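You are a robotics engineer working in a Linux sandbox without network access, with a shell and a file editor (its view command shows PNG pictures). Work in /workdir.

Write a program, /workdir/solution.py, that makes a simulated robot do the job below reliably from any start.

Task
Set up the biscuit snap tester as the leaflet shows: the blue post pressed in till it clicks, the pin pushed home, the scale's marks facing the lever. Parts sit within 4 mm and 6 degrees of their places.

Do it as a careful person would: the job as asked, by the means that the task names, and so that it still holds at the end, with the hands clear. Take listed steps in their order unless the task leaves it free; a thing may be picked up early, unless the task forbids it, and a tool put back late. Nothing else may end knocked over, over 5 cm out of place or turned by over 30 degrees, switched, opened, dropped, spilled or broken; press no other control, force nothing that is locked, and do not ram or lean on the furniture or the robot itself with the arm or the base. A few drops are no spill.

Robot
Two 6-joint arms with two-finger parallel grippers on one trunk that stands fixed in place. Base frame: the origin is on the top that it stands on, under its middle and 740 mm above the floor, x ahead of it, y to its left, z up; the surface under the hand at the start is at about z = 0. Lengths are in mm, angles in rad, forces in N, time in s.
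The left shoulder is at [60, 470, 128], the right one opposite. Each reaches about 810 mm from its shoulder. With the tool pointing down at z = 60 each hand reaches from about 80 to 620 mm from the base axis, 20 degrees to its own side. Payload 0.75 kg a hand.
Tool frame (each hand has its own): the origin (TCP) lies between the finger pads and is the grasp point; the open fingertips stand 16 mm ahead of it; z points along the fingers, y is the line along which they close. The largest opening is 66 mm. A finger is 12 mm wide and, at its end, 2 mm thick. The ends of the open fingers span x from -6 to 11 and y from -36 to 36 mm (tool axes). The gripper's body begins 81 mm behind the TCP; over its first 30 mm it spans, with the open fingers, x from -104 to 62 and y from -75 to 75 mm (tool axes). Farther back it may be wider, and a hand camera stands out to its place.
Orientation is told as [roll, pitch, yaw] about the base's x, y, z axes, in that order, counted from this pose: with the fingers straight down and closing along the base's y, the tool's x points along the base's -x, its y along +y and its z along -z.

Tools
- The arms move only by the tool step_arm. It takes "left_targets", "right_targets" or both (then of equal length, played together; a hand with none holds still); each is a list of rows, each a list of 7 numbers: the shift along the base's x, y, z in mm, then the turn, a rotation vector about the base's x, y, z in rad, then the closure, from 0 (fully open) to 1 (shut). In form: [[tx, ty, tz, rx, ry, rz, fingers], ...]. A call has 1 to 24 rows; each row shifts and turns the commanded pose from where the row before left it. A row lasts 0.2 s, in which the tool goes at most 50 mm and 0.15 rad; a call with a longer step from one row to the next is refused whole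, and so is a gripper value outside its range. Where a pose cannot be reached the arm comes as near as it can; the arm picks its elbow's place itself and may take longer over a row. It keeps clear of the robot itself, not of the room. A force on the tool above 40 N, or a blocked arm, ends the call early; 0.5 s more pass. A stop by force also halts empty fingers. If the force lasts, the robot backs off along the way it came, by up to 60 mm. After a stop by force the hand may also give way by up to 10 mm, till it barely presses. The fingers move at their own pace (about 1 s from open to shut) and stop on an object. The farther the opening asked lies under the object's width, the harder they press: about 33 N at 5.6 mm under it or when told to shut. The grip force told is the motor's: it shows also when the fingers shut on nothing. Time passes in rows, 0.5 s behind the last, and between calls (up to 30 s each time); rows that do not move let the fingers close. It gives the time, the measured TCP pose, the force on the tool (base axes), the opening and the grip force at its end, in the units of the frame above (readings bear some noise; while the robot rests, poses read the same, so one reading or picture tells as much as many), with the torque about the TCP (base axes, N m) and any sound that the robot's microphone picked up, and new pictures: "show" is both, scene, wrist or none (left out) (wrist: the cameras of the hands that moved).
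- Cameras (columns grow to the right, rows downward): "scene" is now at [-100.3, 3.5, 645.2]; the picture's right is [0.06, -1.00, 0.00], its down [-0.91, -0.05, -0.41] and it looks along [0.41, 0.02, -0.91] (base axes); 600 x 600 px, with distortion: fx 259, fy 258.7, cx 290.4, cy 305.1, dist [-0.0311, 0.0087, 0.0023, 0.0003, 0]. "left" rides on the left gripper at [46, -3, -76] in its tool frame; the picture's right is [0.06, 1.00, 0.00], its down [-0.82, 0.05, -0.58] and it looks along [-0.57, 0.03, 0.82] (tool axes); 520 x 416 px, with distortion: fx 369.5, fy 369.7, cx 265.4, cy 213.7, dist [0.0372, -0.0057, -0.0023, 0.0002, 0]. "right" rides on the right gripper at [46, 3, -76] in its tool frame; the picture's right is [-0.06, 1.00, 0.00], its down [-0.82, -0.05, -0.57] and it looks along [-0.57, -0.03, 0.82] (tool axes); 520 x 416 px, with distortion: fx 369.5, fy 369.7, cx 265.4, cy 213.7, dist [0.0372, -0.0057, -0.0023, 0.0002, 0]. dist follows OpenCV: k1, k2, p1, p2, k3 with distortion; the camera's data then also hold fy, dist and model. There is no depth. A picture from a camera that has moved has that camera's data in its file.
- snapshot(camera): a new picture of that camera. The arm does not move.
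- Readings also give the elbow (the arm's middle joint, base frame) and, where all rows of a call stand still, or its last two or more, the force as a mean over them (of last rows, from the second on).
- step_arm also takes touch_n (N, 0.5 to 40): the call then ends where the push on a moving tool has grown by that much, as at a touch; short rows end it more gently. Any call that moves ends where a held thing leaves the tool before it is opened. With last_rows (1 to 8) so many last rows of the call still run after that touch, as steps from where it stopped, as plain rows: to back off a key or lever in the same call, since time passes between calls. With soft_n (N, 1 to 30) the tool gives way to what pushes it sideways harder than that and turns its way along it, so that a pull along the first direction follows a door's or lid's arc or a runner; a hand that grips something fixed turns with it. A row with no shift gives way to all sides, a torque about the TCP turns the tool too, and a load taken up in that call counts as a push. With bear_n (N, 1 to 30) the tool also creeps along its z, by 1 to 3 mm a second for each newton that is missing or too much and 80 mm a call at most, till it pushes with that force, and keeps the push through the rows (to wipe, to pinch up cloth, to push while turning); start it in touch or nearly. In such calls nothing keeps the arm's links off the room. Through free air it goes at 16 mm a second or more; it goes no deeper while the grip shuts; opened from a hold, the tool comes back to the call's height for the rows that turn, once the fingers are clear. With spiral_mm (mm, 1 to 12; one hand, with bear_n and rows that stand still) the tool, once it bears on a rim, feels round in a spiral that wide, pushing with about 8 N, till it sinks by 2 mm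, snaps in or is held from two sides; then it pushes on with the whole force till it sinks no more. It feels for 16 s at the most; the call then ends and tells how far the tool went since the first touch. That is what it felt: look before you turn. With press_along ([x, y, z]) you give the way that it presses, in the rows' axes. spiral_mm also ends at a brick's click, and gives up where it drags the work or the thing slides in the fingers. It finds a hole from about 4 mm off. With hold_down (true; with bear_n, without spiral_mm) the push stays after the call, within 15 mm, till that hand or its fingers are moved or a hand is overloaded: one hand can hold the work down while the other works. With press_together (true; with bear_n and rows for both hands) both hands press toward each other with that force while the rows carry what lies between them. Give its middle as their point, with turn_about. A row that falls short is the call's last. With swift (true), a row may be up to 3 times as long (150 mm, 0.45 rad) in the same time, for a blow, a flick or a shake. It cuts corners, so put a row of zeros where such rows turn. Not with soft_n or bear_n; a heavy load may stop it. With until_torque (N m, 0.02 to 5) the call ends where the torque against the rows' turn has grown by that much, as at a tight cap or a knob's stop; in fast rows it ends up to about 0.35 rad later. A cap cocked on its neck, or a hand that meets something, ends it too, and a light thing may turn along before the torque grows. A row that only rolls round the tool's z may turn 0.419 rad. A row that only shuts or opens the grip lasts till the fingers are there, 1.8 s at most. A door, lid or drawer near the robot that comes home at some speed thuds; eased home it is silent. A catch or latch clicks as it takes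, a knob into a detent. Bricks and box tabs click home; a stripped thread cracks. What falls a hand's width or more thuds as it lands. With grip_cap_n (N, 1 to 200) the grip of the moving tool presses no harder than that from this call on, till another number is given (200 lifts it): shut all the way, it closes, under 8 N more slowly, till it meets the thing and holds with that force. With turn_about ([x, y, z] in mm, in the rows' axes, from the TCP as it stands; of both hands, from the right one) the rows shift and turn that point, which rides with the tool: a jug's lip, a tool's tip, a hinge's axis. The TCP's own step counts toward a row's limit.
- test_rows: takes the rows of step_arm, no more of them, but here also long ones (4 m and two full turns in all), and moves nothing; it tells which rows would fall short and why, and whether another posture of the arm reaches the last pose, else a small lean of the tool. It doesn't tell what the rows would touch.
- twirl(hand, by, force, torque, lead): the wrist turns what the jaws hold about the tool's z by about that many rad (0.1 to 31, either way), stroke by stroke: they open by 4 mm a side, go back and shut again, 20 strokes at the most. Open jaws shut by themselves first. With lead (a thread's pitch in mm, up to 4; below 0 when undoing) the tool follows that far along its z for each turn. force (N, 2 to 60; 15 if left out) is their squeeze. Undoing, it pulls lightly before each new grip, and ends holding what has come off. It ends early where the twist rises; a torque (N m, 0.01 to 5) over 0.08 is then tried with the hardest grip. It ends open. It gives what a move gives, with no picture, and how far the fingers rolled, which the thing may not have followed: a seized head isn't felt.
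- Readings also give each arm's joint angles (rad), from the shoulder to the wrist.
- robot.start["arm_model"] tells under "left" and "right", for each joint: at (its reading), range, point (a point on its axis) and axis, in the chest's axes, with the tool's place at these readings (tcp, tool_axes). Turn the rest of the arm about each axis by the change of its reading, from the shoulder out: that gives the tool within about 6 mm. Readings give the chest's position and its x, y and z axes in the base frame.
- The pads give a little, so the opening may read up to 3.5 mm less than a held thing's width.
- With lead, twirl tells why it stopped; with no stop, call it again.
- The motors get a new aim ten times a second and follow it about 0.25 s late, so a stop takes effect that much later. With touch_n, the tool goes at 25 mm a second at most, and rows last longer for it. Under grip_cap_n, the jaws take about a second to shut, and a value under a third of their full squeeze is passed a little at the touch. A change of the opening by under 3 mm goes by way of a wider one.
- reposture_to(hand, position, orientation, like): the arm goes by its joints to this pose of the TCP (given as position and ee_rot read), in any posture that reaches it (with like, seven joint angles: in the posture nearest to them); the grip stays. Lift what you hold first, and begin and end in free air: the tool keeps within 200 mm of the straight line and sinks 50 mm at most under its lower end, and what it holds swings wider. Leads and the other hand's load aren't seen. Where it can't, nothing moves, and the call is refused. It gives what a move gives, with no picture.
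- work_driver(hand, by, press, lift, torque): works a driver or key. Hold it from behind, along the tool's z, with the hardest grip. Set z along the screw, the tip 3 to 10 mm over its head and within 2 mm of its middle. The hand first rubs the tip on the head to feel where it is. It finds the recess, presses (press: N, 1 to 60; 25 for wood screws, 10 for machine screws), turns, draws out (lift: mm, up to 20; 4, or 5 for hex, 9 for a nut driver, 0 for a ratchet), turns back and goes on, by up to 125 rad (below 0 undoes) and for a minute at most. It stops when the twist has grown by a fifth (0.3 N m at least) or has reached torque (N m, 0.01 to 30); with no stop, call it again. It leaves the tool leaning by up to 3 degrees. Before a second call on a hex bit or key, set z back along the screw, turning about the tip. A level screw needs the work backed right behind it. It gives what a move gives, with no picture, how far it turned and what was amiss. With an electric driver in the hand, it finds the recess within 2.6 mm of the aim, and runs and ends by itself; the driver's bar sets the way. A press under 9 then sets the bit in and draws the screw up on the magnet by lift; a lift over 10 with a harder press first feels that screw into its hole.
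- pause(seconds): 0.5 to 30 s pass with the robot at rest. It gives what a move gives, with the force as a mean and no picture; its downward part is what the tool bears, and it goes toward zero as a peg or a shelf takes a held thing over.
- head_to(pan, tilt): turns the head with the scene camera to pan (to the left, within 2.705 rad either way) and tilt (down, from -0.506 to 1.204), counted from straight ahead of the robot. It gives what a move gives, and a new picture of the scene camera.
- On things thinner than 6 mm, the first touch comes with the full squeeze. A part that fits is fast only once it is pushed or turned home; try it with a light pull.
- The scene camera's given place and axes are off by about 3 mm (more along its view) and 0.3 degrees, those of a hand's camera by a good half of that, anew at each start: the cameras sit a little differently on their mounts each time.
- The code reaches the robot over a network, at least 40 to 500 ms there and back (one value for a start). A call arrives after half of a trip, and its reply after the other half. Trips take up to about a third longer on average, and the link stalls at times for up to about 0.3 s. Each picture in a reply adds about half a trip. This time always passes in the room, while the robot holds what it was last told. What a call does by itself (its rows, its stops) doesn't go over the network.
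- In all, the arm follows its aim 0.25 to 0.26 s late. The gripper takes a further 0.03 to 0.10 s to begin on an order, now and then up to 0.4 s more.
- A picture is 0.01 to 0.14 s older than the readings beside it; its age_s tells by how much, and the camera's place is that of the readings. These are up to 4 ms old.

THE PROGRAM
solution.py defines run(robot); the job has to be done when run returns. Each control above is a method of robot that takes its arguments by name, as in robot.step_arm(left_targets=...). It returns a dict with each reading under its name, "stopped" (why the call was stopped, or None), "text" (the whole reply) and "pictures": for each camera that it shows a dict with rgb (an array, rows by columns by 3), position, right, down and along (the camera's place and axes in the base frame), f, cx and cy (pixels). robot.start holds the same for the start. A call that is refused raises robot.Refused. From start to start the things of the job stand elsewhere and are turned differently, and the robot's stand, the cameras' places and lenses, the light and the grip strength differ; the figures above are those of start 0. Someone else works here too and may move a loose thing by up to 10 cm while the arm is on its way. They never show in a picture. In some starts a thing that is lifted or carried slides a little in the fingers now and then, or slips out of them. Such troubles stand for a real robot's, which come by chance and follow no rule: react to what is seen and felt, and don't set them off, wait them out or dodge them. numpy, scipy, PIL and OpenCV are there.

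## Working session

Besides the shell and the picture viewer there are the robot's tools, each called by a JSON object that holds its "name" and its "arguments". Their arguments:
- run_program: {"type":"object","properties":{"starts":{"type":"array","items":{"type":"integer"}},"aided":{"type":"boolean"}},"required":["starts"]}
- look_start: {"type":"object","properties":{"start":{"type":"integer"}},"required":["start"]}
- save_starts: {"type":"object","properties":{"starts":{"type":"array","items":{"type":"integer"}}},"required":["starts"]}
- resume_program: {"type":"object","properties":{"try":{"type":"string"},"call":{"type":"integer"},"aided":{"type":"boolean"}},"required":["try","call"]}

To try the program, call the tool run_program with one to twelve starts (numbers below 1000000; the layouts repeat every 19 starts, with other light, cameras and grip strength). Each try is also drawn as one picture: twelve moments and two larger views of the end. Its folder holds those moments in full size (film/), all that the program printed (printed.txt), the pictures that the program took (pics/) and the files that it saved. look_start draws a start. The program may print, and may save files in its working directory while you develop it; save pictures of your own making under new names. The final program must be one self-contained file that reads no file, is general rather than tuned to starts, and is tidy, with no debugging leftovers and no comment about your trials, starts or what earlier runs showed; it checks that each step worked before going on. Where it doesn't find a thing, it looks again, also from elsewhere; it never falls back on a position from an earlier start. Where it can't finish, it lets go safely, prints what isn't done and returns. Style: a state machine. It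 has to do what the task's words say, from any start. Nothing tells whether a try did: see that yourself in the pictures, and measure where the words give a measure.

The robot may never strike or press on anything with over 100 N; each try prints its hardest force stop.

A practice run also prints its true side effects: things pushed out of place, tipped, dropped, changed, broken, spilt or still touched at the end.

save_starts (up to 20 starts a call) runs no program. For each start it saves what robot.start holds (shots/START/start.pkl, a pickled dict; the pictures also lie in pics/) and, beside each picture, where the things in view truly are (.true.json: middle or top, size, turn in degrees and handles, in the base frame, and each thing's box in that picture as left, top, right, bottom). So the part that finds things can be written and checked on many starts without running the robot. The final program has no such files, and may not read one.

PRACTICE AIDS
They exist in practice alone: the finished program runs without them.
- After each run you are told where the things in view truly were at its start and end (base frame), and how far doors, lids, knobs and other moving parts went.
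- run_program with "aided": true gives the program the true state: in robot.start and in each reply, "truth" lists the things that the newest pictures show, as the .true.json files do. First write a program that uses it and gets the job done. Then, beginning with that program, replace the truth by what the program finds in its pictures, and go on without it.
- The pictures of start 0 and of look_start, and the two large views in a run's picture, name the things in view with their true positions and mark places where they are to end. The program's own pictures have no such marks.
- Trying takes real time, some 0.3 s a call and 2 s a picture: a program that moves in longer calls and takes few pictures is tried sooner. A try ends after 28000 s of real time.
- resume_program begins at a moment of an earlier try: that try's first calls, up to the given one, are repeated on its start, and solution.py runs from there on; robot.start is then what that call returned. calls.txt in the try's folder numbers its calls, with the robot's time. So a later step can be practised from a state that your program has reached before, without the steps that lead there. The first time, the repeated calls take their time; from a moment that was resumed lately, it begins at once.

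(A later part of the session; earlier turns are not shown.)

```bash
cd /workdir && cat src/80_job.py
```

```text
# ---------------------------------------------------------------- the state machine

class State(Enum):
    SURVEY = auto()
    CHOOSE = auto()
    CALIBRATE = auto()
    SEEK = auto()
    READ_SCALE = auto()
    APPROACH = auto()
    GRASP = auto()
    CARRY = auto()
    SET_DOWN = auto()
    FIT = auto()
    RELEASE = auto()
    CHECK = auto()
    PRESS_POST = auto()
    RECOVER = auto()
    FINISH = auto()
    END = auto()


class Job:
    """Each state is a method that returns the next state."""

    PLACES = np.array(list(product((110, 300, 490), range(-480, 481, 240), [0])))  # where the hands look for lost things
    MOST_TRIES, MOST_UPSETS, MOST_PRESSES = 10, 20, 3

    def __init__(self, robot):
        self.robot, self.world = robot, World()
        self.arms = [Arm(robot, self.world, side) for side in ("left", "right")]
        self.planner = Planner(self.world, self.arms)
        self.done, self.doubtful, self.step, self.arm, self.move = [], [], STEPS[0], self.arms[0], None
        self.places = sorted(self.PLACES, key=lambda place: norm(place - self.PLACES.mean(0)))
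        self.surveyed = self.scale_read = False
        self.tries = self.upsets = self.presses = 0

    def run(self, state=State.SURVEY):
        while state is not State.END:
            try:
                state = getattr(self, state.name.lower())()
            except (Stopped, self.robot.Refused):
                self.upsets += 1
                state = State.RECOVER if self.upsets <= self.MOST_UPSETS else State.FINISH

    @property
    def part(self):
        return self.step.part

    def use(self, arm):
        """Gives one arm the table, and parks the other."""
        self.arm = self.arms[arm is self.arms[0]]
        self.arm.park()
        self.arm = arm

    def view(self, point, distance, lean=-10, unlike=()):
        """Picks the nearer arm that can look at a point, and returns its pose for that; None if neither can."""
        for arm in sorted(self.arms, key=lambda arm: norm(arm.chain.shoulder - point) - 150 * (arm is self.arm)):
            tool = viewpoint(arm, point, distance, lean, unlike)
            if tool is not None:
                self.use(arm)
                return tool
        return None

    def lose(self, name):
        """Starts a search for a thing, outward from where it was last."""
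        last = self.world.middle(name) * (1, 1, 0)
        self.places = [last] + sorted(self.PLACES, key=lambda place: norm(place - last))
        self.world.lose(name)
        self.surveyed, self.scale_read = False, self.scale_read and name != "scale"
        return State.SEEK

    def search(self, sight):
        search = Search(sight)
        for name in THINGS:
            if name in self.world.missing:
                search.find(name)

    def rise(self, tool):
        """How far a tool must go up from around the part till its fingertips are over it."""
        top = carry(self.world.pose(self.part), SHAPES[kind_of(self.part)].point)[:, 2].max()
        return max(top - lowest(tool, hand_balls(66)), 0)

    def lookout(self, tool):
        """The tool raised and drawn back, so that the camera has the whole part in view."""
        tool = raised(tool, self.rise(tool) + 28)
        camera = carry(tool, self.world.pose(self.arm.camera, self.arm.side)[:3, 3])
        middle = self.world.middle(self.part)
        if self.part == "lever":
            middle = np.r_[tool[:2, 3], middle[2]]
        ray, back = tool[:3, :3] @ rot(-22 * DEG * Y) @ Z, unit(np.cross(Z, tool[:3, 1]))
        aimed = camera + ray * (middle[2] - camera[2]) / ray[2]
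        tools = [pose(back * way) @ tool for way in np.linspace(np.clip((middle - aimed) @ back, 0, 110), 0, 6)]
        return tools[np.minimum(self.arm.gaps([self.arm.solve(T) for T in tools], [self.part]), 12).argmax()]

    def opening(self, tool):
        """As wide an opening around the part as the things beside it allow."""
        width = self.move.hold.width
        room = self.world.room(tool, hand_balls(width + 4), [self.part], 12.0)
        return min(width + 2 * np.clip(room + 1, 3.5, 10), 66)

    def holding(self):
        return max(self.move.hold.width - 5, 1.5) < self.arm.width < self.move.hold.width + 2.5

    def put_back(self):
        self.move.spot = self.planner.parking(self.part, self.arm, self.move.hold)
        return State.FINISH if self.move.spot is None else State.CARRY

    def survey(self):
        """Looks over the table with the head, the arms out of the way."""
        for self.arm in self.arms:
            self.arm.park()
        for pan in (0, 0.5, -0.5):
            if self.world.missing:
                self.search(overview(self.robot, self.world, pan, 1.0))
        self.surveyed = True
        return State.CHOOSE

    def choose(self):
        """Plans the next move of the first part that is not yet in its place."""
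        if self.world.missing - {"leaflet"} and self.places:
            return State.SEEK
        if "pivot" in self.done and not self.world.clicked:
            return State.PRESS_POST if self.presses < self.MOST_PRESSES and self.world.known("pivot") else State.FINISH
        step = next((step for step in STEPS if step.part not in self.done), None)
        if step is None:
            return State.FINISH
        if step is not self.step:
            self.step, self.tries = step, 0
        if not (self.world.known(self.part) and self.world.known(step.host)) or self.tries >= self.MOST_TRIES:
            return State.FINISH
        if self.part == "scale" and not self.scale_read:
            return State.READ_SCALE
        self.move = self.planner.plan(step)
        if self.move is None:
            self.tries += 4
            return self.lose(self.part)
        self.use(self.move.arm)
        return State.APPROACH if self.arm.calibrated else State.CALIBRATE

    def calibrate(self):
        """Learns the camera's mount from the fingers, and the errors of the joints from a large thing."""
        arm, world, ways, good = self.arm, self.world, [], 0
        for name, lean in product(("base", "holder"), (-15, 10, 0)):
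            tool = viewpoint(arm, world.pose(name)[:3, 3], 290, lean, ways) if world.known(name) and good < 2 else None
            if tool is None:
                continue
            ways.append(tool[:3, 0])
            arm.travel(tool, margin=35)
            sight = glance(arm)
            found = match(sight.picture, fingers(66), world.pose(arm.side, arm.camera), spread(2, 0.2))
            if found.score > 0.6:
                sight.trust(arm.side, found)
            good += sight.see_laden(name, world.riders(name), least=0.72)
        arm.calibrated = good > 0
        if arm.calibrated:
            return State.CHOOSE
        self.tries += 3
        world.missing.add("base")
        return State.SURVEY if self.tries < self.MOST_TRIES else State.FINISH

    def seek(self):
        """Looks for what is missing with a hand's camera, at one more place."""
        tool = self.view(self.places[0], 280, -15)
        if tool is not None:
            if not self.arm.calibrated:
                return State.CALIBRATE
            self.arm.travel(tool)
            self.search(glance(self.arm))
        self.places.pop(0)
        return State.SURVEY if self.world.missing - {"leaflet"} and not self.surveyed else State.CHOOSE

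    def read_scale(self):
        """Finds out which side of the scale bears the marks."""
        world, T = self.world, self.world.pose("scale")
        tool = self.view(world.middle("scale"), 220, 5, [T[:3, 0], -T[:3, 0]] + [self.arm.pose[:3, 0]] * self.tries)
        if tool is None:
            return State.FINISH
        if not self.arm.calibrated:
            return State.CALIBRATE
        self.arm.travel(tool)
        self.tries += 1
        sight = glance(self.arm)
        if not sight.see("scale", 4 * SHOVE):
            return self.lose("scale")
        band = sight.sees_band()
        self.scale_read = band is not None
        if self.scale_read and band != (world.pose(self.arm.camera, "scale")[1, 3] < 0):
            world.local["scale"] = world.local["scale"] @ turn(np.pi * Z)
        return State.CHOOSE

    def approach(self):
        """Looks at the part and its neighbours from close by, and plans again with what shows."""
        arm, world, cradle = self.arm, self.world, self.world.parent[self.part]
        self.tries += 1
        for _ in range(2):
            arm.travel(self.lookout(world.pose(self.part) @ self.move.hold.T))
            sight = glance(arm)
            in_place = cradle not in CRADLES or sight.see_laden(cradle, world.riders(cradle))
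            if not sight.see(self.part, spread((8, 8, 0.3), (0.3, 0.3, 12))):
                return self.lose(self.part if in_place or self.tries > 2 else cradle)
            for name in set(world.things([self.part, cradle, *self.done])) & set(THINGS):
                if norm(world.middle(name) - world.middle(self.part)) < 90 + SHAPES[kind_of(name)].radius:
                    sight.see(name, least=0.75)
            before, self.move = self.move.hold.T, self.planner.plan(self.step, arm)
            if self.move is None or self.move.arm is not arm:
                return State.CHOOSE
            if norm(offset(self.move.hold.T, before)[3:]) < 25 * DEG:
                break
        return State.GRASP

    def grasp(self):
        """Lowers the fingers around the part, centres them by sight, shuts them and lifts."""
        arm, world, hold = self.arm, self.world, self.move.hold
        tool = world.pose(self.part) @ hold.T
        above, opening = raised(tool, self.rise(tool) + 10), self.opening(tool)
        arm.closure = 1 - opening / 66
        arm.glide(raised(above, 6))
        arm.trim(PADS, above @ PADS, (3, 1.5, 5, 2, 3, 2), tries=3)
        arm.glide(raised(tool, 5), pace=0.5)
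        if glance(arm).see(self.part, SHOVE):
            arm.trim(PADS, world.pose(self.part) @ hold.T @ PADS, (0.9, 0.6, 0.8, 1.0, 2.0, 1.2))
            arm.shut(12 if self.part == "biscuit" else 200)
            if self.holding():
                arm.load = self.part
                world.attach(self.part, arm.side)
                world.loosen(self.part, about(PADS[:3, 3] - arm.held[:3, 3], spread((0.5, 0.7, 0.4), (1.2, 1.0, 1.5))))
                if Fitting(arm, self.step).engaged():
                    self.move.spot = None
                    return State.FIT
                arm.glide(raised(arm.pose, 22), pace=0.4)
                return State.CARRY
            arm.open(opening)
            self.planner.shun(arm, tool)
        arm.glide(above)
        arm.closure = 0.0
        return State.CHOOSE

    def carry(self):
        """Takes the part to just before its seat or spot, and looks how it lies in the fingers."""
        arm, world, fitting, final = self.arm, self.world, Fitting(self.arm, self.step), self.move.spot is None
        place, hold = fitting.seat if final else self.move.spot, self.move.hold
        costs = self.planner.costs(self.part, [place], [hold], self.step if final else None)[0, self.arms.index(arm), :, 0]
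        twin = KINDS[kind_of(self.part)].twins[costs.argmin()]
        world.local[self.part], hold.T = world.local[self.part] @ twin.T, twin @ hold.T
        arm.travel((fitting.before(self.step.depth + 22) if final else raised(place, 22)) @ inv(arm.held))
        if not self.holding():
            return State.RECOVER
        if not final:
            glance(arm).see_load(arm)
            return State.SET_DOWN
        if fitting.look():
            return State.FIT
        self.lose("base")
        return self.put_back()

    def set_down(self):
        """Lowers the part onto its spot till it sinks no more."""
        arm, spot = self.arm, self.move.spot
        arm.trim(arm.held, raised(spot, 5), (2, 2, 2, 1.2, 1.2, 3), 4)
        for _ in range(5):
            height = self.world.pose(self.part)[2, 3] - spot[2, 3]
            arm.press(arm.held, raised(spot, min(height - 2, 1)), -0.3 * Z)
            if height < 2.5 and self.world.pose(self.part)[2, 3] - spot[2, 3] > height - 1:
                break
        return State.RELEASE

    def fit(self):
        fitting = Fitting(self.arm, self.step)
        if fitting.run():
            return State.RELEASE
        fitting.back_out()
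        fitting.look()
        return State.RELEASE if fitting.engaged(5) else self.put_back()

    def release(self):
        """Lets go and draws the hand back to where it sees the part."""
        arm = self.arm
        arm.ease(-3 * Z * (self.part == "pivot" and self.world.clicked))
        self.world.attach(self.part, None)
        arm.load = None
        arm.open(min(self.opening(arm.pose), self.move.hold.width + 14))
        tool = arm.pose
        arm.glide(raised(tool, self.rise(tool) + 12), pace=0.5)
        arm.closure = 0.0
        side = None
        if self.part == "lever":
            T = self.world.pose("lever")
            side = viewpoint(arm, carry(T, -90 * X), 190, 0, (T[:3, 0], -T[:3, 0]))
        arm.travel(self.lookout(tool) if side is None else side)
        return State.CHECK

    def check(self):
        """Looks whether the part stayed where it was put; in doubt, from a second side too."""
        arm, world, spot = self.arm, self.world, self.move.spot
        if spot is not None:
            world.stand(self.part, pose(offset(world.pose(self.part), spot)[:3] * (1, 1, 0)) @ spot, 2, 4)
            return State.CHOOSE if glance(arm).see(self.part, SHOVE, 6 * SHOVE) else self.lose(self.part)
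        fitting, allowed = Fitting(arm, self.step), min(0.6 + 0.15 * self.tries, 1)
        misfit = fitting.misfit()
        if misfit is None or (misfit > allowed and self.part not in ("lever", "pin")):
            tool = viewpoint(arm, world.middle(self.part), 190, 10, [arm.pose[:3, 0]])
            if tool is not None:
                arm.travel(tool)
                misfit = fitting.misfit()
        if misfit is None:
            return self.lose(self.part)
        if misfit < allowed:
            self.done.append(self.part)
        elif misfit < 1.8 and self.tries >= 5:
            self.done.append(self.part)
            self.doubtful.append(self.part)
        return State.CHOOSE

    def press_post(self):
        """Presses on the blue post with the shut fingers till its catch takes."""
        world, self.presses = self.world, self.presses + 1
        costs = self.planner.costs("pivot", [world.pose("pivot")], PRESSES)[0]
        if np.isinf(costs.min()):
            return State.FINISH
        a, twin, k = np.unravel_index(costs.argmin(), costs.shape)
        self.use(self.arms[a])
        arm, tool = self.arm, KINDS["pivot"].twins[twin] @ PRESSES[k].T
        if not arm.calibrated:
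            return State.CALIBRATE
        arm.travel(raised(world.pose("pivot") @ tool, 40))
        sight = glance(arm)
        if not (sight.see("base", SHOVE) and sight.see("pivot", spread((1, 1, 8), 3))):
            return self.lose("base")
        top, arm.closure = world.pose("pivot") @ tool @ TIPS, 0.97
        arm.trim(TIPS, raised(top, 4), (2, 2, 2, 3, 3, 5), 4)
        for force in (0.5, 2, 3, 4, 6, 9, 13):
            if not world.clicked:
                arm.press(TIPS, raised(top, min((arm.pose @ TIPS - top)[2, 3] - 3, 0)), -force * Z)
        arm.glide(raised(arm.pose, 30), pace=0.4)
        arm.closure = 0.0
        if world.clicked:
            world.put("pivot", "base", pose(SEATS["pivot"]), spread(0.4, 0.5))
            self.presses = 0
        return State.CHOOSE

    def recover(self):
        """After a stop or a lost grip: gets the hand free, then goes on from what it still holds."""
        arm, part = self.arm, self.arm.load
        self.planner.shun(arm, arm.pose if part or self.move is None else self.world.pose(self.part) @ self.move.hold.T)
        arm.ease()
        if part and self.holding():
            fitting = Fitting(arm, self.step)
            self.tries += 1
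            if fitting.engaged(5):
                return State.RELEASE
            if fitting.engaged(-7):
                fitting.back_out()
            arm.glide(raised(arm.pose, 20), pace=0.4)
            return State.CARRY if self.tries % 3 else self.put_back()
        if part:
            self.world.attach(part, None)
            arm.load = None
        arm.open(arm.width + 10)
        arm.glide(raised(arm.pose, max(120 - lowest(arm.pose, arm.balls()), 20)), pace=0.5)
        arm.closure = 0.0
        return self.lose(part) if part else State.CHOOSE

    def finish(self):
        """Lets go of any load on what lies under it, parks the arms and tells what is left."""
        for arm in self.arms:
            with suppress(Stopped, self.robot.Refused):
                if arm.load:
                    arm.send([arm.solve(raised(arm.pose, -lowest(arm.pose, arm.balls())))], pace=0.2, touch_n=12)
            with suppress(Stopped, self.robot.Refused):
                arm.load = None
                arm.open(arm.width + 10)
                arm.park()
        left = [step.part for step in STEPS if step.part not in self.done]
        left += [f"{part} (not quite in place)" for part in self.doubtful] + ["the blue post's click"] * (not self.world.clicked)
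        print("Not done: " + ", ".join(left) if left else "The tester is set up.")
        return State.END


def run(robot):
    Job(robot).run()
```

```bash
cd /workdir && cat src/22_parts.py src/45_world.py src/70_eyes.py; cat dev/foot.py
```

```text
# ---------------------------------------------------------------- how the parts are held and where they go

PAD_X, TIP_Z = 3.4, 16.3  # the fingers' middle line and their ends in the tool frame
PADS, TIPS = pose((PAD_X, 0, 8)), pose((PAD_X, 0, TIP_Z))
LEANS = (-45, -35, -25, -15, -5, 5, 12, 19, 26, 33, 39, 45)


@dataclass
class Hold:
    """A way to hold a part: the tool's pose in the part's frame, the width gripped, and how poor a hold it is."""

    T: np.ndarray
    width: float
    cost: float


def holds(width, point, depths, yaws=(0,), back=0.0, cost=0.0, leans=LEANS):
    """Holds whose fingers pass through a point, at every lean; a lean above zero lowers the camera."""
    return [Hold(pose(point, rot(Z * yaw * DEG) @ DOWN) @ pose(back * X, rot(-Y * lean * DEG))
                 @ pose((-PAD_X, 0, depth - TIP_Z)), width, cost + 0.08 * (max(depths) - depth))
            for yaw, lean, depth in product(yaws, leans, depths)]


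def rightings(width, heights, depth, yaw=0):
    """Holds for a part that has fallen over."""
    return [hold for z in heights for hold in holds(width, (0, 0, z), (depth,), (yaw,), 0, 1.5, (-90, -45, 45, 90))]


def spins(axis, count):
    return np.array([turn(axis * 2 * np.pi * k / count) for k in range(count)])


@dataclass
class Kind:
    """A kind of part: the turns that leave it the same, and its holds."""

    twins: np.ndarray
    holds: list


KINDS = {
    "cup": Kind(spins(Z, 2), holds(38, (0, 0, 23), (6, 4), back=14) + rightings(38, (14,), 0)),
    "support": Kind(spins(Z, 2), holds(12, (0, 0, 35), (5,), back=6) + holds(44, (0, 0, 32), (10,), (90,), cost=0.4)
                    + rightings(44, (10, 25), 0.5, 90) + rightings(12, (22,), 6)),
    "guide": Kind(spins(Z, 2), holds(28, (0, 0, 52), (16,)) + holds(16, (0, 0, 40), (12,), (90,), cost=0.2)
                  + rightings(28, (10, 25, 42), 2.5) + rightings(16, (10, 36), 7, 90)),
    "pivot": Kind(spins(Z, 2), holds(32, (0, 0, 52), (16,)) + holds(26, (0, 0, 50), (14,), (90,), cost=0.2)
                  + rightings(32, (10, 25, 45), 7) + rightings(26, (10, 45), 10, 90)),
    "biscuit": Kind(spins(Z, 2), holds(29, (0, 0, 5.5), (9, 3), (90,))),
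    "lever": Kind(spins(Z, 1), holds(12, (-14, 0, 0), (11,), (0, 180))),
    "pin": Kind(spins(Y, 36), holds(18, (0, -10, 0), (5,), (90,))),
    "scale": Kind(spins(Z, 1), holds(6, (0, 0, 68), (16,), (0, 180), back=8)
                  + holds(44, (0, 0, 65), (16,), (90, 270), cost=0.4)
                  + rightings(44, (14,), 2, 90) + rightings(44, (14,), 2, 270)),
    "carrier": Kind(spins(Z, 24), holds(8, (0, 0, 38), (14,))),
    "large": Kind(spins(Z, 24), holds(50, (0, 0, 6), (4.5, 3, 1.5))),
    "medium": Kind(spins(Z, 24), holds(37, (0, 0, 6), (4.5, 3, 1.5))),
    "small": Kind(spins(Z, 24), holds(28, (0, 0, 6), (4.5, 3, 1.5))),
}
PRESSES = holds(2, (0, 11.4, 87), (0,), (90, 270))  # the shut fingers on a prong of the blue post


@dataclass
class Step:
    """A step of the leaflet: a part, the thing that takes it, its seat there, and its way in from the first touch."""

    part: str
    host: str
    seat: tuple
    depth: float
    marks: tuple = ()  # seated parts to steer by, besides the base
    way: tuple = (0, 0, -1)


STEPS = (
    Step("cup", "base", (0, 0, 8), 12),
    Step("support 1", "base", (0, 31, 8), 12, ("cup",)),
    Step("support 2", "base", (0, -31, 8), 12, ("cup", "support 1")),
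    Step("guide", "base", (68, 0, 8), 12, ("support 1", "support 2")),
    Step("pivot", "base", (-115, 0, 8), 12),
    Step("biscuit", "base", (0, 0, 48), 5, ("support 1", "support 2", "guide")),
    Step("lever", "base", (-11.5, 0, 80), 24, ("pivot", "guide", "support 1", "support 2")),
    Step("pin", "pivot", (0, -16, 72), 38, ("pivot", "lever"), (0, 1, 0)),
    Step("scale", "base", (118, 44, 8), 12, ("guide",)),
    Step("carrier", "lever", (129.5, 0, -3), 12, ("guide", "scale", "lever")),
    Step("large", "carrier", (0, 0, 16), 44, ("guide", "scale", "carrier")),
    Step("medium", "carrier", (0, 0, 28), 32, ("guide", "scale", "large")),
    Step("small", "carrier", (0, 0, 39.8), 20.2, ("guide", "scale", "large", "medium")),
)
SEATS = {step.part: step.seat for step in STEPS}
THINGS = ("base", "leaflet", "holder", "rest", "cup", "scale", "pivot", "guide", "support 1", "support 2",
          "large", "medium", "small", "carrier", "lever", "pin", "biscuit")  # the easiest to find come first


def kind_of(name):
    return name.split()[0]


@cache
def hand_balls(opening):
    """Balls (x, y, z, radius) in the tool frame that cover the fingers, the gripper, its camera and the wrist."""
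    balls = [(*(a + (b - a) * share), 0.7 + 5 * share) for finger in fingers(opening).solids
             for b, a in zip(*finger.corners) for share in (0, 0.1, 0.2, 0.35, 0.5, 0.65, 0.8, 1)]
    balls += [(x, y, -88, 17) for x in (-12, 22) for y in range(-60, 61, 20)]
    balls += [(x, y, z, 17) for x in (-89, -68, -45) for y in (-12, 12) for z in (-98, -125)]
    balls += [(50, y, z, 17) for y in (-10, 10) for z in (-86, -105)]
    return np.array(balls + [(0, 0, z, 38) for z in (-130, -165, -200)])


@cache
def part_balls(kind):
    points = SHAPES[kind].point
    _, first = np.unique(np.round(points / 7), axis=0, return_index=True)
    return np.c_[points[first], np.zeros(len(first))]


def resting(kind, *tilts):
    """The poses in which a part lies on the table when tilted by these rotation vectors (degrees)."""
    poses = [turn(np.array(tilt) * DEG) for tilt in tilts]
    return [pose(-Z * carry(T, SHAPES[kind].point)[:, 2].min()) @ T for T in poses]


RESTS = {
    "cup": resting("cup", 0 * X, 90 * X, 90 * Y),
    "support": resting("support", 0 * X, 90 * X, 90 * Y),
    "guide": resting("guide", 0 * X, 90 * Y, 90 * X),
    "pivot": resting("pivot", 0 * X, 90 * Y, 90 * X),
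    "lever": resting("lever", -4.6 * Y),
    "pin": resting("pin", -7.5 * X, 90 * X),
    "scale": resting("scale", 0 * X, 93.6 * X, -93.6 * X),
    "carrier": resting("carrier", 0 * X, 28.6 * X, 116.6 * X),
}
RESTS.update({kind: [np.eye(4)] for kind in SHAPES if kind not in RESTS})


def headings(kind, rest, pitch):
    """A resting pose turned about the vertical in steps of pitch degrees, without repeats."""
    twins = KINDS[kind].twins if kind in KINDS else spins(Z, 1)
    repeats = ((rest @ twins)[:, 2, :3] @ rest[2, :3] > 0.9999).sum()
    return [turn(Z * angle * DEG) @ rest for angle in np.arange(0, 359 / repeats if repeats < 5 else 1, pitch)]


class World(Belief):
    """The belief, with the shapes of the things in it."""

    FLOORS = ("base", "holder", "rest")  # flat things that a part may come to lie on

    def __init__(self):
        super().__init__()
        self.missing, self.clicked = set(THINGS), False
        for name in ("mast", "head") + THINGS:
            self.put(name, None, pose((300 * X - 1000 * Z) * (name in THINGS)), spread(0, 0))
        self.put("scene", "head", np.eye(4), spread((3, 3, 5), 0.35))
        for cradle, riders in CRADLES.items():
            for name, place in riders.items():
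                self.put(name, cradle, pose(place), spread((0.8, 1, 0.5), (0.7, 0.7, 1 if name == "lever" else 6)))
                self.missing.discard(name)

    def hear(self, sounds):
        """The blue post's catch snaps as it takes, and pops as it lets go."""
        for sound in re.findall("snap|click|pop", str(sounds)):
            self.clicked = sound != "pop"

    def known(self, name):
        return name is None or (name not in self.missing and self.known(self.parent[name]))

    def things(self, skip=(), lost=False):
        """The things whose places are known; with lost, also those that may still be where they were last."""
        return [name for name in self.rows if kind_of(name) in SHAPES and name not in skip and (lost or self.known(name))]

    def riders(self, name):
        """The parts that lie on a thing, or on one of those."""
        first = [other for other in THINGS if self.parent[other] == name and other not in self.missing]
        return first + [rider for other in first for rider in self.riders(other)]

    def laden(self, name, riders):
        """The shape of a thing together with some parts that lie on it."""
        shape = SHAPES[kind_of(name)]
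        parts = [(SHAPES[kind_of(other)], self.pose(other, name)[:3, 3]) for other in riders]
        blocks = [block.moved(place, part.colour) for part, place in parts for block in part.solids + part.hollows]
        return Shape(shape.colour, *shape.solids, *shape.hollows, *blocks) if blocks else shape

    def seat(self, step):
        return self.pose(step.host) @ pose(step.seat)

    def middle(self, name):
        return carry(self.pose(name), SHAPES[kind_of(name)].middle)

    def stand(self, name, T, shift, angle):
        """Puts a thing on the table, known to within a shift (mm) and a turn (degrees)."""
        self.put(name, None, T, spread((shift, shift, 0.15), (0.1, 0.1, angle)))
        self.missing.discard(name)

    def lose(self, name):
        """Marks a thing as missing. Lost near its cradle or its seat, it may well lie in there."""
        self.missing.add(name)
        haunts = [(cradle, riders[name]) for cradle, riders in CRADLES.items() if name in riders]
        for host, place in haunts + [(step.host, step.seat) for step in STEPS if step.part == name]:
            if norm((self.pose(name, host)[:3, 3] - place)[:2]) < 60:
                self.put(name, host, pose(place), spread(1, 1.5))

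    def floor(self, point):
        """The height of what a part would lie on at this place."""
        boards = [(SHAPES[name].solids[0], self.pose(name)) for name in self.things() if name in self.FLOORS]
        return max([0] + [board.high[2] for board, T in boards if board.distance(carry(inv(T), (*point[:2], 1))) < 0])

    def room(self, poses, balls, skip=(), enough=40.0):
        """For each pose, the least gap between the balls that ride on it and the things, up to enough."""
        poses = np.asarray(poses)
        points = balls[:, :3] @ np.swapaxes(poses[..., :3, :3], -1, -2) + poses[..., None, :3, 3]
        radii = np.broadcast_to(balls[:, 3], points.shape[:-1])
        gaps = np.full(radii.shape, enough)
        for name in self.things(skip, lost=True):
            shape, local = SHAPES[kind_of(name)], carry(inv(self.pose(name)), points)
            near = np.maximum(shape.low - local, local - shape.high).max(-1) < gaps + radii
            if near.any():
                gaps[near] = np.minimum(gaps[near], shape.distance(local[near]) - radii[near])
        return gaps.min(-1)


def lowest(poses, balls):
    """For each pose, the height over the table of the balls that ride on it."""
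    return (poses[..., 2, :3] @ balls[:, :3].T - balls[:, 3]).min(-1) + poses[..., 2, 3]


# ---------------------------------------------------------------- looking with the hands

SLIP = spread((2, 0.5, 3), (1.2, 6, 1.2))  # how a part may slide in the fingers
SHOVE = spread((4, 4, 0.1), (0.1, 0.1, 2))  # how a thing on the table may have been pushed
RATTLE = spread((0.1, 0.1, 0.02), 0.05)  # how a seated part may shift between two looks


class Sight:
    """One picture, in which known things are looked for near their believed places."""

    FINE, COARSE = spread(0.12, 0.12), spread(0.7, 0.4)  # how far one thing's match is trusted, and a group's

    def __init__(self, world, camera, data, screens=()):
        self.world, self.camera, self.picture, self.fixed = world, camera, Picture(data), list(screens)

    def screens(self, names, shape, T):
        """The other things that may hide some of a shape."""
        target, found = carry(T, shape.middle), list(self.fixed)
        for other in self.world.things([*names, "mast"]):
            screen, place = SHAPES[kind_of(other)], self.world.pose(other, self.camera)
            shares = np.linspace(0.05, 1, 20)
            if (screen.distance(carry(inv(place), shares[:, None] * target)) < shares * shape.radius + 10).any():
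                found.append((screen, place, 0.5))
        return found

    def find(self, name, riders, slack=0):
        """The best match of a thing; slack (its parent's axes) widens the search."""
        axes = np.kron(np.eye(2), self.world.pose(self.world.parent[name], self.camera)[:3, :3])
        cov = 2 * self.world.doubt(name, self.camera) + spread(0.4, 0.2) + axes @ (slack * np.ones((6, 6))) @ axes.T
        shape, T = self.world.laden(name, riders), self.world.pose(name, self.camera)
        return match(self.picture, shape, T, cov, self.screens([name, *riders], shape, T))

    def trust(self, name, found, floor=FINE):
        floor = about(found.T[:3, :3] @ found.outline.local.mean(0), floor)
        if name == "lever" and abs(inv(found.T)[1, 3]) < 30:  # its place along its length shows only from the side
            floor[:3, :3] += 100 * np.outer(found.T[:3, 0], found.T[:3, 0])
        soften = np.linalg.inv(np.eye(6) + found.information @ floor)
        self.world.fuse(name, self.camera, found.T, soften @ found.information, soften @ found.pull)

    def see(self, name, *slacks, least=0.45, riders=()):
        """Whether a thing shows where it is believed, or else within ever wider slacks. What shows is taken in."""
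        found, moved = self.find(name, riders), 0
        for k, slack in enumerate(slacks):
            if found.merit < 0.9 - 0.1 * (k + bool(riders)):
                other = self.find(name, riders, slack)
                if other.merit > max(found.merit + 0.04 * (k + 1), 0.55) and other.support > found.support:
                    found, moved = other, slack
        good = found.merit > least and found.length > 60
        if good:
            self.world.loosen(name, moved)
            self.trust(name, found, self.COARSE if riders else self.FINE)
        return good

    def see_laden(self, name, riders, least=0.45):
        """Whether a thing shows with the parts on it. They are first found as one, then each by itself."""
        if not self.see(name, SHOVE, least=least, riders=riders):
            return False
        for other in riders:
            self.world.loosen(other, RATTLE)
        for other in (*riders, name) if riders else ():
            found = self.find(other, ())
            if found.merit > 0.6 and found.length > 60 and found.surprise < 12:
                self.trust(other, found)
            elif found.length > 250 and other != name:
                self.see(other, spread(1, 1.5), least=0.72)
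        return True

    def see_load(self, arm):
        """Whether the held part shows between the fingers."""
        slip = about(PADS[:3, 3] - arm.held[:3, 3], SLIP)
        return self.see(arm.load, slip, 7 * slip)

    def sees_band(self):
        """Whether the scale's side that is turned to the camera bears the red band; None if it shows too little."""
        T = self.world.pose("scale", self.camera)
        eye = inv(T)[:3, 3]
        points = carry(T, RED_BAND * (1, -np.sign(eye[1]), 1))
        for screen, place, grow in self.screens(["scale"], SHAPES["scale"], T):
            points = points[~screen.hides(inv(place)[:3, 3], carry(inv(place), points), grow)]
        pixels = self.picture.project(points)
        pixels = pixels[self.picture.within(pixels)]
        if len(pixels) < 9 or abs(unit(eye - RED_BAND.mean(0))[1]) < 0.25:
            return None
        return sample(self.picture.colour("red", True), pixels[None]).mean() > 0.3


def overview(robot, world, pan, tilt):
    """A new picture from the head's camera."""
    data = robot.head_to(pan=pan, tilt=tilt)["pictures"]["scene"]
    world.drive["head"] = camera_pose(data)
    return Sight(world, "scene", data)


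def glance(arm):
    """A new picture from an arm's camera."""
    arm.send([], rest=1, show="wrist")
    hand = (fingers(round(arm.width + 1.5 * bool(arm.load))), arm.world.pose(arm.side, arm.camera), 1.0)
    return Sight(arm.world, arm.camera, arm.reply["pictures"][arm.side], [hand])


def viewpoint(arm, point, distance, lean=-10, unlike=()):
    """A free tool pose from which the camera looks at a point, not from certain directions; None if there is none."""
    spot = arm.world.pose(arm.camera, arm.side)[:3, 3] + distance * rot(-30 * DEG * Y) @ Z
    yaws, leans = np.array(list(product(range(0, 360, 15), range(-25, 30, 10)))).T
    tools = np.array([pose(point, rot(Z * a * DEG) @ DOWN @ rot(-Y * b * DEG)) @ pose(-spot) for a, b in zip(yaws, leans)])
    cost = arm.chain.strain(tools) + ((leans - lean) / 25) ** 2 + 0.2 * norm(arm.chain.joints(tools) - arm.q)
    cost += np.where(np.minimum(arm.world.room(tools, arm.balls()), lowest(tools, arm.balls())) > 25, 0, np.inf)
    cost += sum(3 * ramp(tools[:, :3, 0] @ way, 0.2, 1) for way in unlike)
    return tools[cost.argmin()] if np.isfinite(cost.min()) else None



# ======== dev footer
import pickle, time, traceback, sys
np.set_printoptions(precision=1,suppress=True,linewidth=200)
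TN={'tester base':'base','guide post':'guide','biscuit support':'support','crumb cup':'cup','scale plate':'scale','finger biscuit':'biscuit','lever arm':'lever','pivot pin':'pin','weight carrier':'carrier','large weight':'large','medium weight':'medium','small weight':'small','pivot post':'pivot','leaflet':'leaflet','lever holder':'holder','biscuit rest':'rest'}
def tpose(t):
    n=TN[t['name']]; R=rot(Z*t['yaw']*DEG)
    off={'lever':[0,0,-6],'pin':[0,11,0]}.get(n,[0,0,t['size'][2]/2])
    p=np.array(t['centre'])-R@off
    if n not in('lever','pin') and t['tilt']==0: p[2]=t['foot_top_z'][0]
    return n,pose(p,R)
class DEV: log=None; n=0; clock=0; pics=[]; sees=[]; moves=[]; job=None; truth=None; states=[]; replies=[]
def L(*a): print('%4d %5.0f'%(DEV.n,DEV.clock),*a,file=DEV.log); DEV.log.flush()
def dd(e): return np.r_[e[:3],e[3:]/DEG]
class Spy:
    def __init__(s,r): s.r=r; s.start=r.start; s.Refused=r.Refused; s.keep(r.start)
    def keep(s,r):
        r2=dict(r); r2['pictures']={}
        for c,p in (r.get('pictures') or {}).items():
            p['no']=len(DEV.pics); q=dict(p); q['rgb']=cv2.imencode('.jpg',np.asarray(p['rgb'])[...,2::-1],[cv2.IMWRITE_JPEG_QUALITY,97,cv2.IMWRITE_JPEG_SAMPLING_FACTOR,cv2.IMWRITE_JPEG_SAMPLING_FACTOR_444])[1]; q['call']=DEV.n; q['cam']=c; q['truth']=r.get('truth'); DEV.pics.append(q)
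            DEV.truth=r.get('truth')
    def __getattr__(s,k):
        def f(**kw):
            r=getattr(s.r,k)(**kw); DEV.n+=1; DEV.clock=r.get('clock',DEV.clock); s.keep(r)
            extra={a:b for a,b in r.items() if a not in s.start and 'mean force' not in a and 'allow a turn' not in a and 'stops so far' not in a and 'hardest' not in a and a!='truth'}
            odd=[l for l in r['text'].split('\n') if l.split(':')[0] not in r]
            if extra or odd or r.get('stopped'): L('  !!',k,r.get('stopped'),extra,odd)
            return r
        return f
def wrap(cls,name):
    def deco(g):
        f=getattr(cls,name); setattr(cls,name,lambda s,*a,**k: g(f,s,*a,**k))
    return deco
@wrap(Sight,'__init__')
def _(f,s,world,camera,data,*a,**k): f(s,world,camera,data,*a,**k); s.no=data['no']
@wrap(Sight,'find')
def _(f,s,name,riders,slack=0):
    prior=s.world.pose(name,s.camera); t=time.process_time(); keep=[]; g=globals()['match']
    def spy(*a,**k): keep.append(a); return g(*a,**k)
    globals()['match']=spy
    try: m=f(s,name,riders,slack)
    finally: globals()['match']=g
    R=np.kron(np.eye(2),prior[:3,:3].T); kinds={id(v):k for k,v in SHAPES.items()}
    DEV.sees.append(dict(no=s.no,name=name,riders=[(kind_of(r),s.world.pose(r,name)[:3,3]) for r in riders],prior=prior,cov=keep[0][3],T=m.T,score=m.score,parent=s.world.parent[name],screens=[(kinds.get(id(a),round(2*a.solids[0].low[1])),b,c) for a,b,c in keep[0][4]]))
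    L('   see#%d p%d'%(len(DEV.sees)-1,s.no),name+'+'*len(riders),'wide' if np.ndim(slack) else '','sc %.2f sur %.0f len %.0f'%(m.score,m.surprise,m.length),dd(R@offset(m.T,prior)),'%.1fs'%(time.process_time()-t)); return m
@wrap(Search,'find')
def _(f,s,name):
    t=time.process_time(); r=f(s,name); T=s.world.pose(name)
    L('   search p%d'%s.sight.no,name,r,'%.2f'%s.merit,T[:3,3] if r else '','up %.2f'%T[2,2],'%.1fs'%(time.process_time()-t)); return r
@wrap(Sight,'sees_band')
def _(f,s): r=f(s); L('   band',r); return r
@wrap(Arm,'trim')
def _(f,s,tip,goal,tol,*a,**k):
    n=DEV.n; R=np.kron(np.eye(2),goal[:3,:3].T); e0=dd(R@offset(s.pose@tip,goal)); r=f(s,tip,goal,tol,*a,**k)
    L('  trim %d calls %.1f'%(DEV.n-n,r),e0,'->',dd(R@offset(s.pose@tip,goal))); return r
@wrap(Arm,'follow')
def _(f,s,path,pace=1.0,free=True,**k):
    q0,o0,e0=s.q,s.order,s.edges.copy(); f(s,path,pace,free,**k)
    DEV.moves.append(dict(n=DEV.n,side=s.side,q0=q0,o0=o0,edges=e0,path=np.array(path),q=s.q,o=s.order,free=free,load=s.load,force=s.reply.get(s.side+'_mean force')))
    j=DEV.job
    if not free: L('  push',(path[-1]-q0)*1e3,'miss',(s.q-path[-1])*1e3,'F',s.reply.get(s.side+'_mean force'),'at',dd(Fitting(s,j.step).error()) if s.load and j.move.spot is None else s.pose[:3,3])
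@wrap(Arm,'shut')
def _(f,s,*a): f(s,*a); L('  shut',s.width,s.reply[s.side+'_gripper_force'])
@wrap(Arm,'open')
def _(f,s,w,*a): f(s,w,*a); L('  open %.1f'%w,s.width)
def hook(st):
    @wrap(Job,st.name.lower())
    def _(f,s):
        L(st.name,s.step.part if s.step else '',s.arm.side if s.arm else '')
        r=s.robot; s.robot=None
        for a in s.arms: a.robot=None; a.reply={k:v for k,v in a.reply.items() if k!='pictures'}
        if st.name in('CHOOSE','FIT','FINISH','GRASP','RECOVER','CHECK'): DEV.states.append((DEV.n,st.name,dump(s)))
        s.robot=r
        for a in s.arms: a.robot=r
        out=f(s)
        if st.name in('CHOOSE','APPROACH') and s.move and out.name in('APPROACH','GRASP'):
            T=s.world.pose(s.part)@s.move.hold.T; L('  plan',s.part,s.move.arm.side,'w',s.move.hold.width,'lean %.0f cost %.1f'%(np.arctan2(-T[2,0],-T[2,2])/DEG,s.move.cost),T[:3,3],'spot',None if s.move.spot is None else s.move.spot[:3,3])
        if st.name=='CALIBRATE': L('  cal',np.array([offset(s.world.local[n],l)[3:]@a for n,l,a in zip(s.arm.nodes,s.arm.chain.links,Chain.AXES)])/DEG,offset(s.world.local[s.arm.nodes[0]],s.arm.chain.links[0])[:3])
        if st.name=='CHECK' and s.move.spot is None: L('  seat',dd(offset(s.world.pose(s.part,s.step.host),pose(s.step.seat))))
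        return out
def dump(j):
    w=dict(j.world.__dict__); w['cov']=w['cov'].astype(np.float64)[np.triu_indices(len(w['cov']))]
    d={k:v for k,v in j.__dict__.items() if k not in('robot','world','arms','planner','step','move','arm')}
    return pickle.dumps(dict(world=w,job=d,arms=[{k:v for k,v in a.__dict__.items() if k not in('robot','world','chain')} for a in j.arms],step=STEPS.index(j.step) if j.step else None,arm=j.arms.index(j.arm) if j.arm else None,move=j.move and (j.move.hold.T,j.move.hold.width,j.move.spot,j.move.cost)))
def restore(j,b):
    d=pickle.loads(b); n=6*len(d['world']['rows']); c=np.zeros((n,n)); c[np.triu_indices(n)]=d['world']['cov']; d['world']['cov']=c+np.triu(c,1).T
    j.world.__dict__.update(d['world']); j.__dict__.update(d['job'])
    for a,x in zip(j.arms,d['arms']): a.__dict__.update(x)
    j.step=None if d['step'] is None else STEPS[d['step']]; j.arm=None if d['arm'] is None else j.arms[d['arm']]
    j.move=d['move'] and Move(j.arm,Hold(d['move'][0],d['move'][1],0),*d['move'][2:])
def truth_survey(s):
    for a in s.arms: a.park()
    r=s.robot.head_to(pan=0,tilt=1.0); rng=np.random.default_rng(DEV.n); sup=[n for n in('support 1','support 2') if n not in s.done]
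    for t in r['truth']:
        if t['name'] not in TN: continue
        n,W=tpose(t)
        if n=='support':
            if t['foot_top_z'][0]>3 or not sup: continue
            n=sup.pop(0)
        if n in s.done or (n=='base' and s.world.known('base')): continue
        s.world.stand(n,nudge(W,rng.standard_normal(6)*[2,2,0,0,0,(.5 if n in('base','lever','holder','leaflet') else 4)*DEG]),3,1 if n in('base','lever','holder') else 5)
    s.surveyed=s.scale_read=True; s.places=[]
    return State.CHOOSE
if OPT.get('truth'): Job.survey=truth_survey
for _st in State:
    if _st is not State.END: hook(_st)
def run(robot):
    DEV.log=open('log.txt','w'); t0=time.time()
    try:
        j=DEV.job=Job(Spy(robot))
        if 'state' in OPT:
            import base64,zlib
            restore(j,zlib.decompress(base64.b64decode(OPT['state']))); DEV.n=OPT['n']; j.run(State[OPT['name']])
        else: j.run()
    except Exception: traceback.print_exc(file=sys.stdout); L(traceback.format_exc())
    finally:
        pickle.dump(dict(pics=DEV.pics,sees=DEV.sees,moves=DEV.moves),open('dev.pkl','wb')); pickle.dump(DEV.states,open('states.pkl','wb'))
        print('calls',DEV.n,'pics',len(DEV.pics),'sim',DEV.clock,'cpu %.0f real %.0f'%(time.process_time(),time.time()-t0))
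```

```bash
cd /workdir && cat src/21_models.py src/10_math.py; cat dev/lp dev/mj.py dev/su.py dev/sc.py; ls runs | tail -30; df -h . | tail -1
```

```text
def pocket(x, y, length, width):
    return Block((x - length / 2, x + length / 2), (y - width / 2, y + width / 2), (8, 20), hollow=True)


def prong(xs, ys, foot, top, chamfer):
    inset = [(a + chamfer + 0.05, b - chamfer - 0.05) for a, b in (xs, ys)]
    return Block(xs, ys, (foot, top - chamfer)), Wedge((top - chamfer, xs, ys), (top, *inset))


def fork(length, width, floor, top):
    xs = (-length / 2, length / 2)
    return (Block(length, width, (0, floor)), *prong(xs, (-width / 2, -6.8), floor, top, 1.9),
            *prong(xs, (6.8, width / 2), floor, top, 1.9))


def disc(width, height):
    return Shape("brass", Block(width, width, (0, height), axis=2), Block(9.7, 9.7, (0, height), axis=2, hollow=True))


@cache
def fingers(width):
    near, splay = width / 2, 5 * (1 - width / 66)
    return Shape("dark", *(Wedge((-60, (-14.5, 26.8), sorted((s * (near + splay), s * (near + 22.2)))),
                                 (16.3, (-1.6, 8.4), sorted((s * near, s * (near + 2))))) for s in (1, -1)))


SHAPES = {
    "base": Shape("white", Block(310, 120, (0, 20)), pocket(-115, 0, 27, 33), pocket(0, 0, 71, 39),
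                  pocket(0, 31, 45, 13), pocket(0, -31, 45, 13), pocket(68, 0, 17, 29), pocket(118, 44, 45, 17)),
    "cup": Shape("white", Block(70, 38, (0, 28), fillet=1.2, corner=4),
                 Block(64, 32, (3, 28), hollow=True, fillet=1.2, corner=1.5)),
    "support": Shape("red", Block(44, 12, (0, 40)), *prong((-22, -15.7), (-6, 6), 40, 45, 1.4),
                     *prong((15.7, 22), (-6, 6), 40, 45, 1.4)),
    "guide": Shape("green", *fork(16, 28, 48.7, 85)),
    "pivot": Shape("blue", *fork(26, 32, 62.5, 87), Block(8.9, 32, (67.55, 76.45), axis=1, hollow=True)),
    "scale": Shape("white", Block(44, 16, (0, 21), fillet=0.3), Block(44, 6, (21, 100), fillet=0.8)),
    "biscuit": Shape("wood", Block(29, 82, (0, 11), fillet=1.8, corner=2)),
    "rest": Shape("wood", Block(60, 100, (0, 3)), Block(16, 56, (3, 13))),
    "lever": Shape("metal", Block((-117.7, 119.5), 12, 18), Block((-139.5, -117.7), 26, 18, colour="dark"),
                   Block((119.5, 139.5), 20, 18), Wedge((-21, (8.5, 14.5), (-6, 6)), (-9, (3, 20), (-6, 6)), "dark"),
                   Block((125, 134), 9, 18, axis=2, hollow=True), Block((-108, -99), 12, 9, axis=1, hollow=True)),
    "pin": Shape("brass", Block(18, (-16, 0), 18, axis=1, fillet=1.2),
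                 Block(7.8, (0, 38), 7.8, axis=1, fillet=2.7, colour="metal")),
    "holder": Shape("wood", Block(200, 120, (0, 18)), Block((41.5, 50.5), (-34.5, -25.5), (3, 18), axis=2, hollow=True),
                    Block((-81, -67), (21, 49), (18, 34)), Block((67, 81), (21, 49), (18, 34)),
                    Block((-75, -55), (-38, -8), (18, 30))),
    "carrier": Shape("dark", Block(52, 52, (12, 16), axis=2), Block(8, 8, (16, 60), axis=2, fillet=2.7, colour="metal"),
                     Block(8, 8, (0, 12), axis=2, colour="metal")),
    "large": disc(50, 12), "medium": disc(37, 11.8), "small": disc(28, 10.6),
    "leaflet": Shape("white", Wedge((0, (-210, 210), (-100, 97)), (265, (-210, 210), (34, 39)))),
    "mast": Shape("metal", Block(112, 112, (0, 60), axis=2), Block(80, 80, (60, 115), axis=2),
                  Wedge((115, (-30, 22), (-22, 22)), (560, (-150, -100), (-18, 18)))),
    "stand": Shape("dark", Block((-200, 40), 204, (0, 20)), Block(210, 210, (0, 20), axis=2),
                   Block(150, 150, (20, 80), axis=2), Block(110, 110, (80, 160), axis=2)),
}
CRADLES = {"holder": {"lever": (3.5, 35, 43), "pin": (-65, -42, 34)}, "rest": {"biscuit": (0, 0, 13.3)}}
RED_BAND = np.array(list(product(range(-15, 16, 6), [-3], (30, 35, 40))))  # on the scale's marked side


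"""Sets up the biscuit snap tester, part by part, in the leaflet's order.

Edge models of the parts are laid onto the camera pictures. One Kalman filter holds where the things are and how far
the arms' readings are off. The state machine at the end (Job) fetches, seats and checks each part.
"""
import re
from contextlib import suppress
from copy import copy
from dataclasses import dataclass
from enum import Enum, auto
from functools import cache
from itertools import product

import cv2
import numpy as np
from scipy.spatial.transform import Rotation

X, Y, Z = np.eye(3)
DEG = np.pi / 180
DOWN = np.diag([-1.0, 1.0, -1.0])


# ---------------------------------------------------------------- poses (4 x 4, mm and rad)

def rot(vector):
    return cv2.Rodrigues(np.array(vector, float))[0]


def rotvec(matrix):
    return Rotation.from_matrix(matrix).as_rotvec()


def pose(position=(0, 0, 0), axes=np.eye(3)):
    T = np.eye(4)
    T[:3, :3], T[:3, 3] = axes, position
    return T


def turn(vector):
    return pose(axes=rot(vector))


def skew(vector):
    return np.cross(np.eye(3), vector)


def inv(T):
    return np.linalg.inv(T)


def carry(T, points):
    """Points taken from the frame T into its parent frame."""
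    return np.asarray(points) @ T[:3, :3].T + T[:3, 3]


def nudge(T, step):
    """T shifted by step[:3] and turned about its own origin by step[3:], in the parent's axes."""
    return pose(T[:3, 3] + step[:3], rot(step[3:]) @ T[:3, :3])


def raised(T, height):
    return pose(height * Z) @ T


def offset(T, origin):
    """The step that nudges origin to T."""
    return np.r_[T[:3, 3] - origin[:3, 3], rotvec(T[:3, :3] @ origin[:3, :3].T)]


def norm(vectors):
    return np.linalg.norm(vectors, axis=-1)


def unit(vectors):
    return vectors / np.maximum(norm(vectors), 1e-9)[..., None]


def ramp(value, low, high):
    return np.clip((value - low) / (high - low), 0, 1)


def spread(shift, angle):
    """Covariance of a pose from its deviations in mm and degrees."""
    return np.diag(np.r_[np.ones(3) * shift, np.ones(3) * angle * DEG] ** 2)


def about(point, cov):
    """Covariance of a pose whose turns go about a point away from its origin."""
    lever = np.eye(6)
    lever[:3, 3:] = skew(point)
    return lever @ cov @ lever.T


#!/bin/bash
# short log: no joint columns
/workdir/dev/lg "$@" | sed -E 's/push \[[^]]*\] miss \[[^]]*\] F \[[^]]*\] at/push/; s/ sur / s/; s/ len / l/; s/ sc / /; s/see#/#/; s/ calls / c /'
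"""mj.py RUN from to: joint steps in mrad"""
import pickle,sys,numpy as np
D=pickle.load(open(f'/workdir/runs/{sys.argv[1]}/dev.pkl','rb'))
J=[0,1,2,4] if len(sys.argv)<5 else [int(c) for c in sys.argv[4]]
f=lambda v:' '.join('%4.0f'%(1e3*v[j]) for j in J)
for m in D['moves']:
    if int(sys.argv[2])<=m['n']<=int(sys.argv[3]): print(m['n'],'F' if m['free'] else 'P','want',f(m['path'][-1]-m['q0']),'|got',f(m['q']-m['q0']),'|lo',f(m['edges'][0]),'|hi',f(m['edges'][1]),'|lead',f(m['o']-m['q']))
"""su.py PREFIX: one line per run: per part calls in FIT, pushes, seat error"""
import glob,sys,re
for d in sorted(glob.glob(f'/workdir/runs/{sys.argv[1]}*'),key=lambda d:(d.split('_')[0],int(re.findall(r'start(\d+)',d)[0]))):
    out=[];t0=None
    for l in open(d+'/log.txt'):
        w=l.split()
        if len(w)<3 or not w[0].isdigit(): continue
        if w[2].isupper() and len(w[2])>2:
            if t0 is not None: out.append('%s:%d'%(nm,int(w[0])-t0)); t0=None
            if w[2]=='FIT': t0=int(w[0]); nm=w[3][:3]
            if w[2] not in('FIT','CHOOSE','APPROACH','GRASP','CARRY','RELEASE','CHECK','CALIBRATE','READ_SCALE'): out.append(w[2][:5]+'@'+w[0])
        if w[2]=='seat':
            v=[abs(float(x)) for x in re.findall(r'-?\d+\.\d*',l[l.index('['):])]
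            if max(v[:3])>1.2 or max(v[3:6])>2: out.append('(%.1fmm %.1fd)'%(max(v[:3]),max(v[3:6])))
        if w[2]=='!!': out.append('!'+(re.findall(r"'heard': '(\w+)",l) or re.findall(r'at (\d+ N)',l) or [' '.join(w[4:9])])[0]+'@'+w[0])
    print(d.split('/')[-1][4:].replace('start',''),' '.join(o for k,o in enumerate(out) if not(k and o[:4]==out[k-1][:4] and '@' in o))[:420])
"""sc.py PREFIX: true seat errors at the end (last truth seen), worst only"""
from lib import *
for d in sorted(glob.glob(f'/workdir/runs/{sys.argv[1]}*')):
    D=pickle.load(open(d+'/dev.pkl','rb')); last={}
    for p in D['pics']:
        for t in p['truth'] or []:
            if t['name'] not in TN: continue
            n,T=tpose(t)
            if n=='support': n='support %d'%(1 if 'base' in last and (inv(last['base'][0])@T)[1,3]>0 else 2)
            last[n]=(T,t['tilt'])
    out=[]; seat={'base':np.eye(4)}
    for st in STEPS:
        seat[st.part]=seat[st.host]@pose(st.seat)
        if st.part not in last: continue
        e=(inv(last['base'][0]@seat[st.part])@last[st.part][0])[:3,3]
        if st.part=='pin': out.append('pin short %.1f'%(-16-(inv(pose(last['pivot'][0][:3,3],last['base'][0][:3,:3]))@last['pin'][0])[1,3]))
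        elif (norm(e)>1.6 or last[st.part][1]>2) and norm(e)<50: out.append('%s %s t%.0f'%(st.part,e.round(1),last[st.part][1]))
    print(d.split('/')[-1],' | '.join(out))
013_start13
013_start16
013_start17
013_start2
013_start3
013_start4
013_start5
013_start8
014_start17
014_start3
015_start0
015_start1
015_start10
015_start13
015_start14
015_start15
015_start17
015_start18
015_start4
015_start6
015_start7
015_start9
016_start19
016_start20
016_start21
016_start26
016_start28
016_start29
016_start32
016_start33
/dev/vda        252G  2.7G   79G   4% /
```

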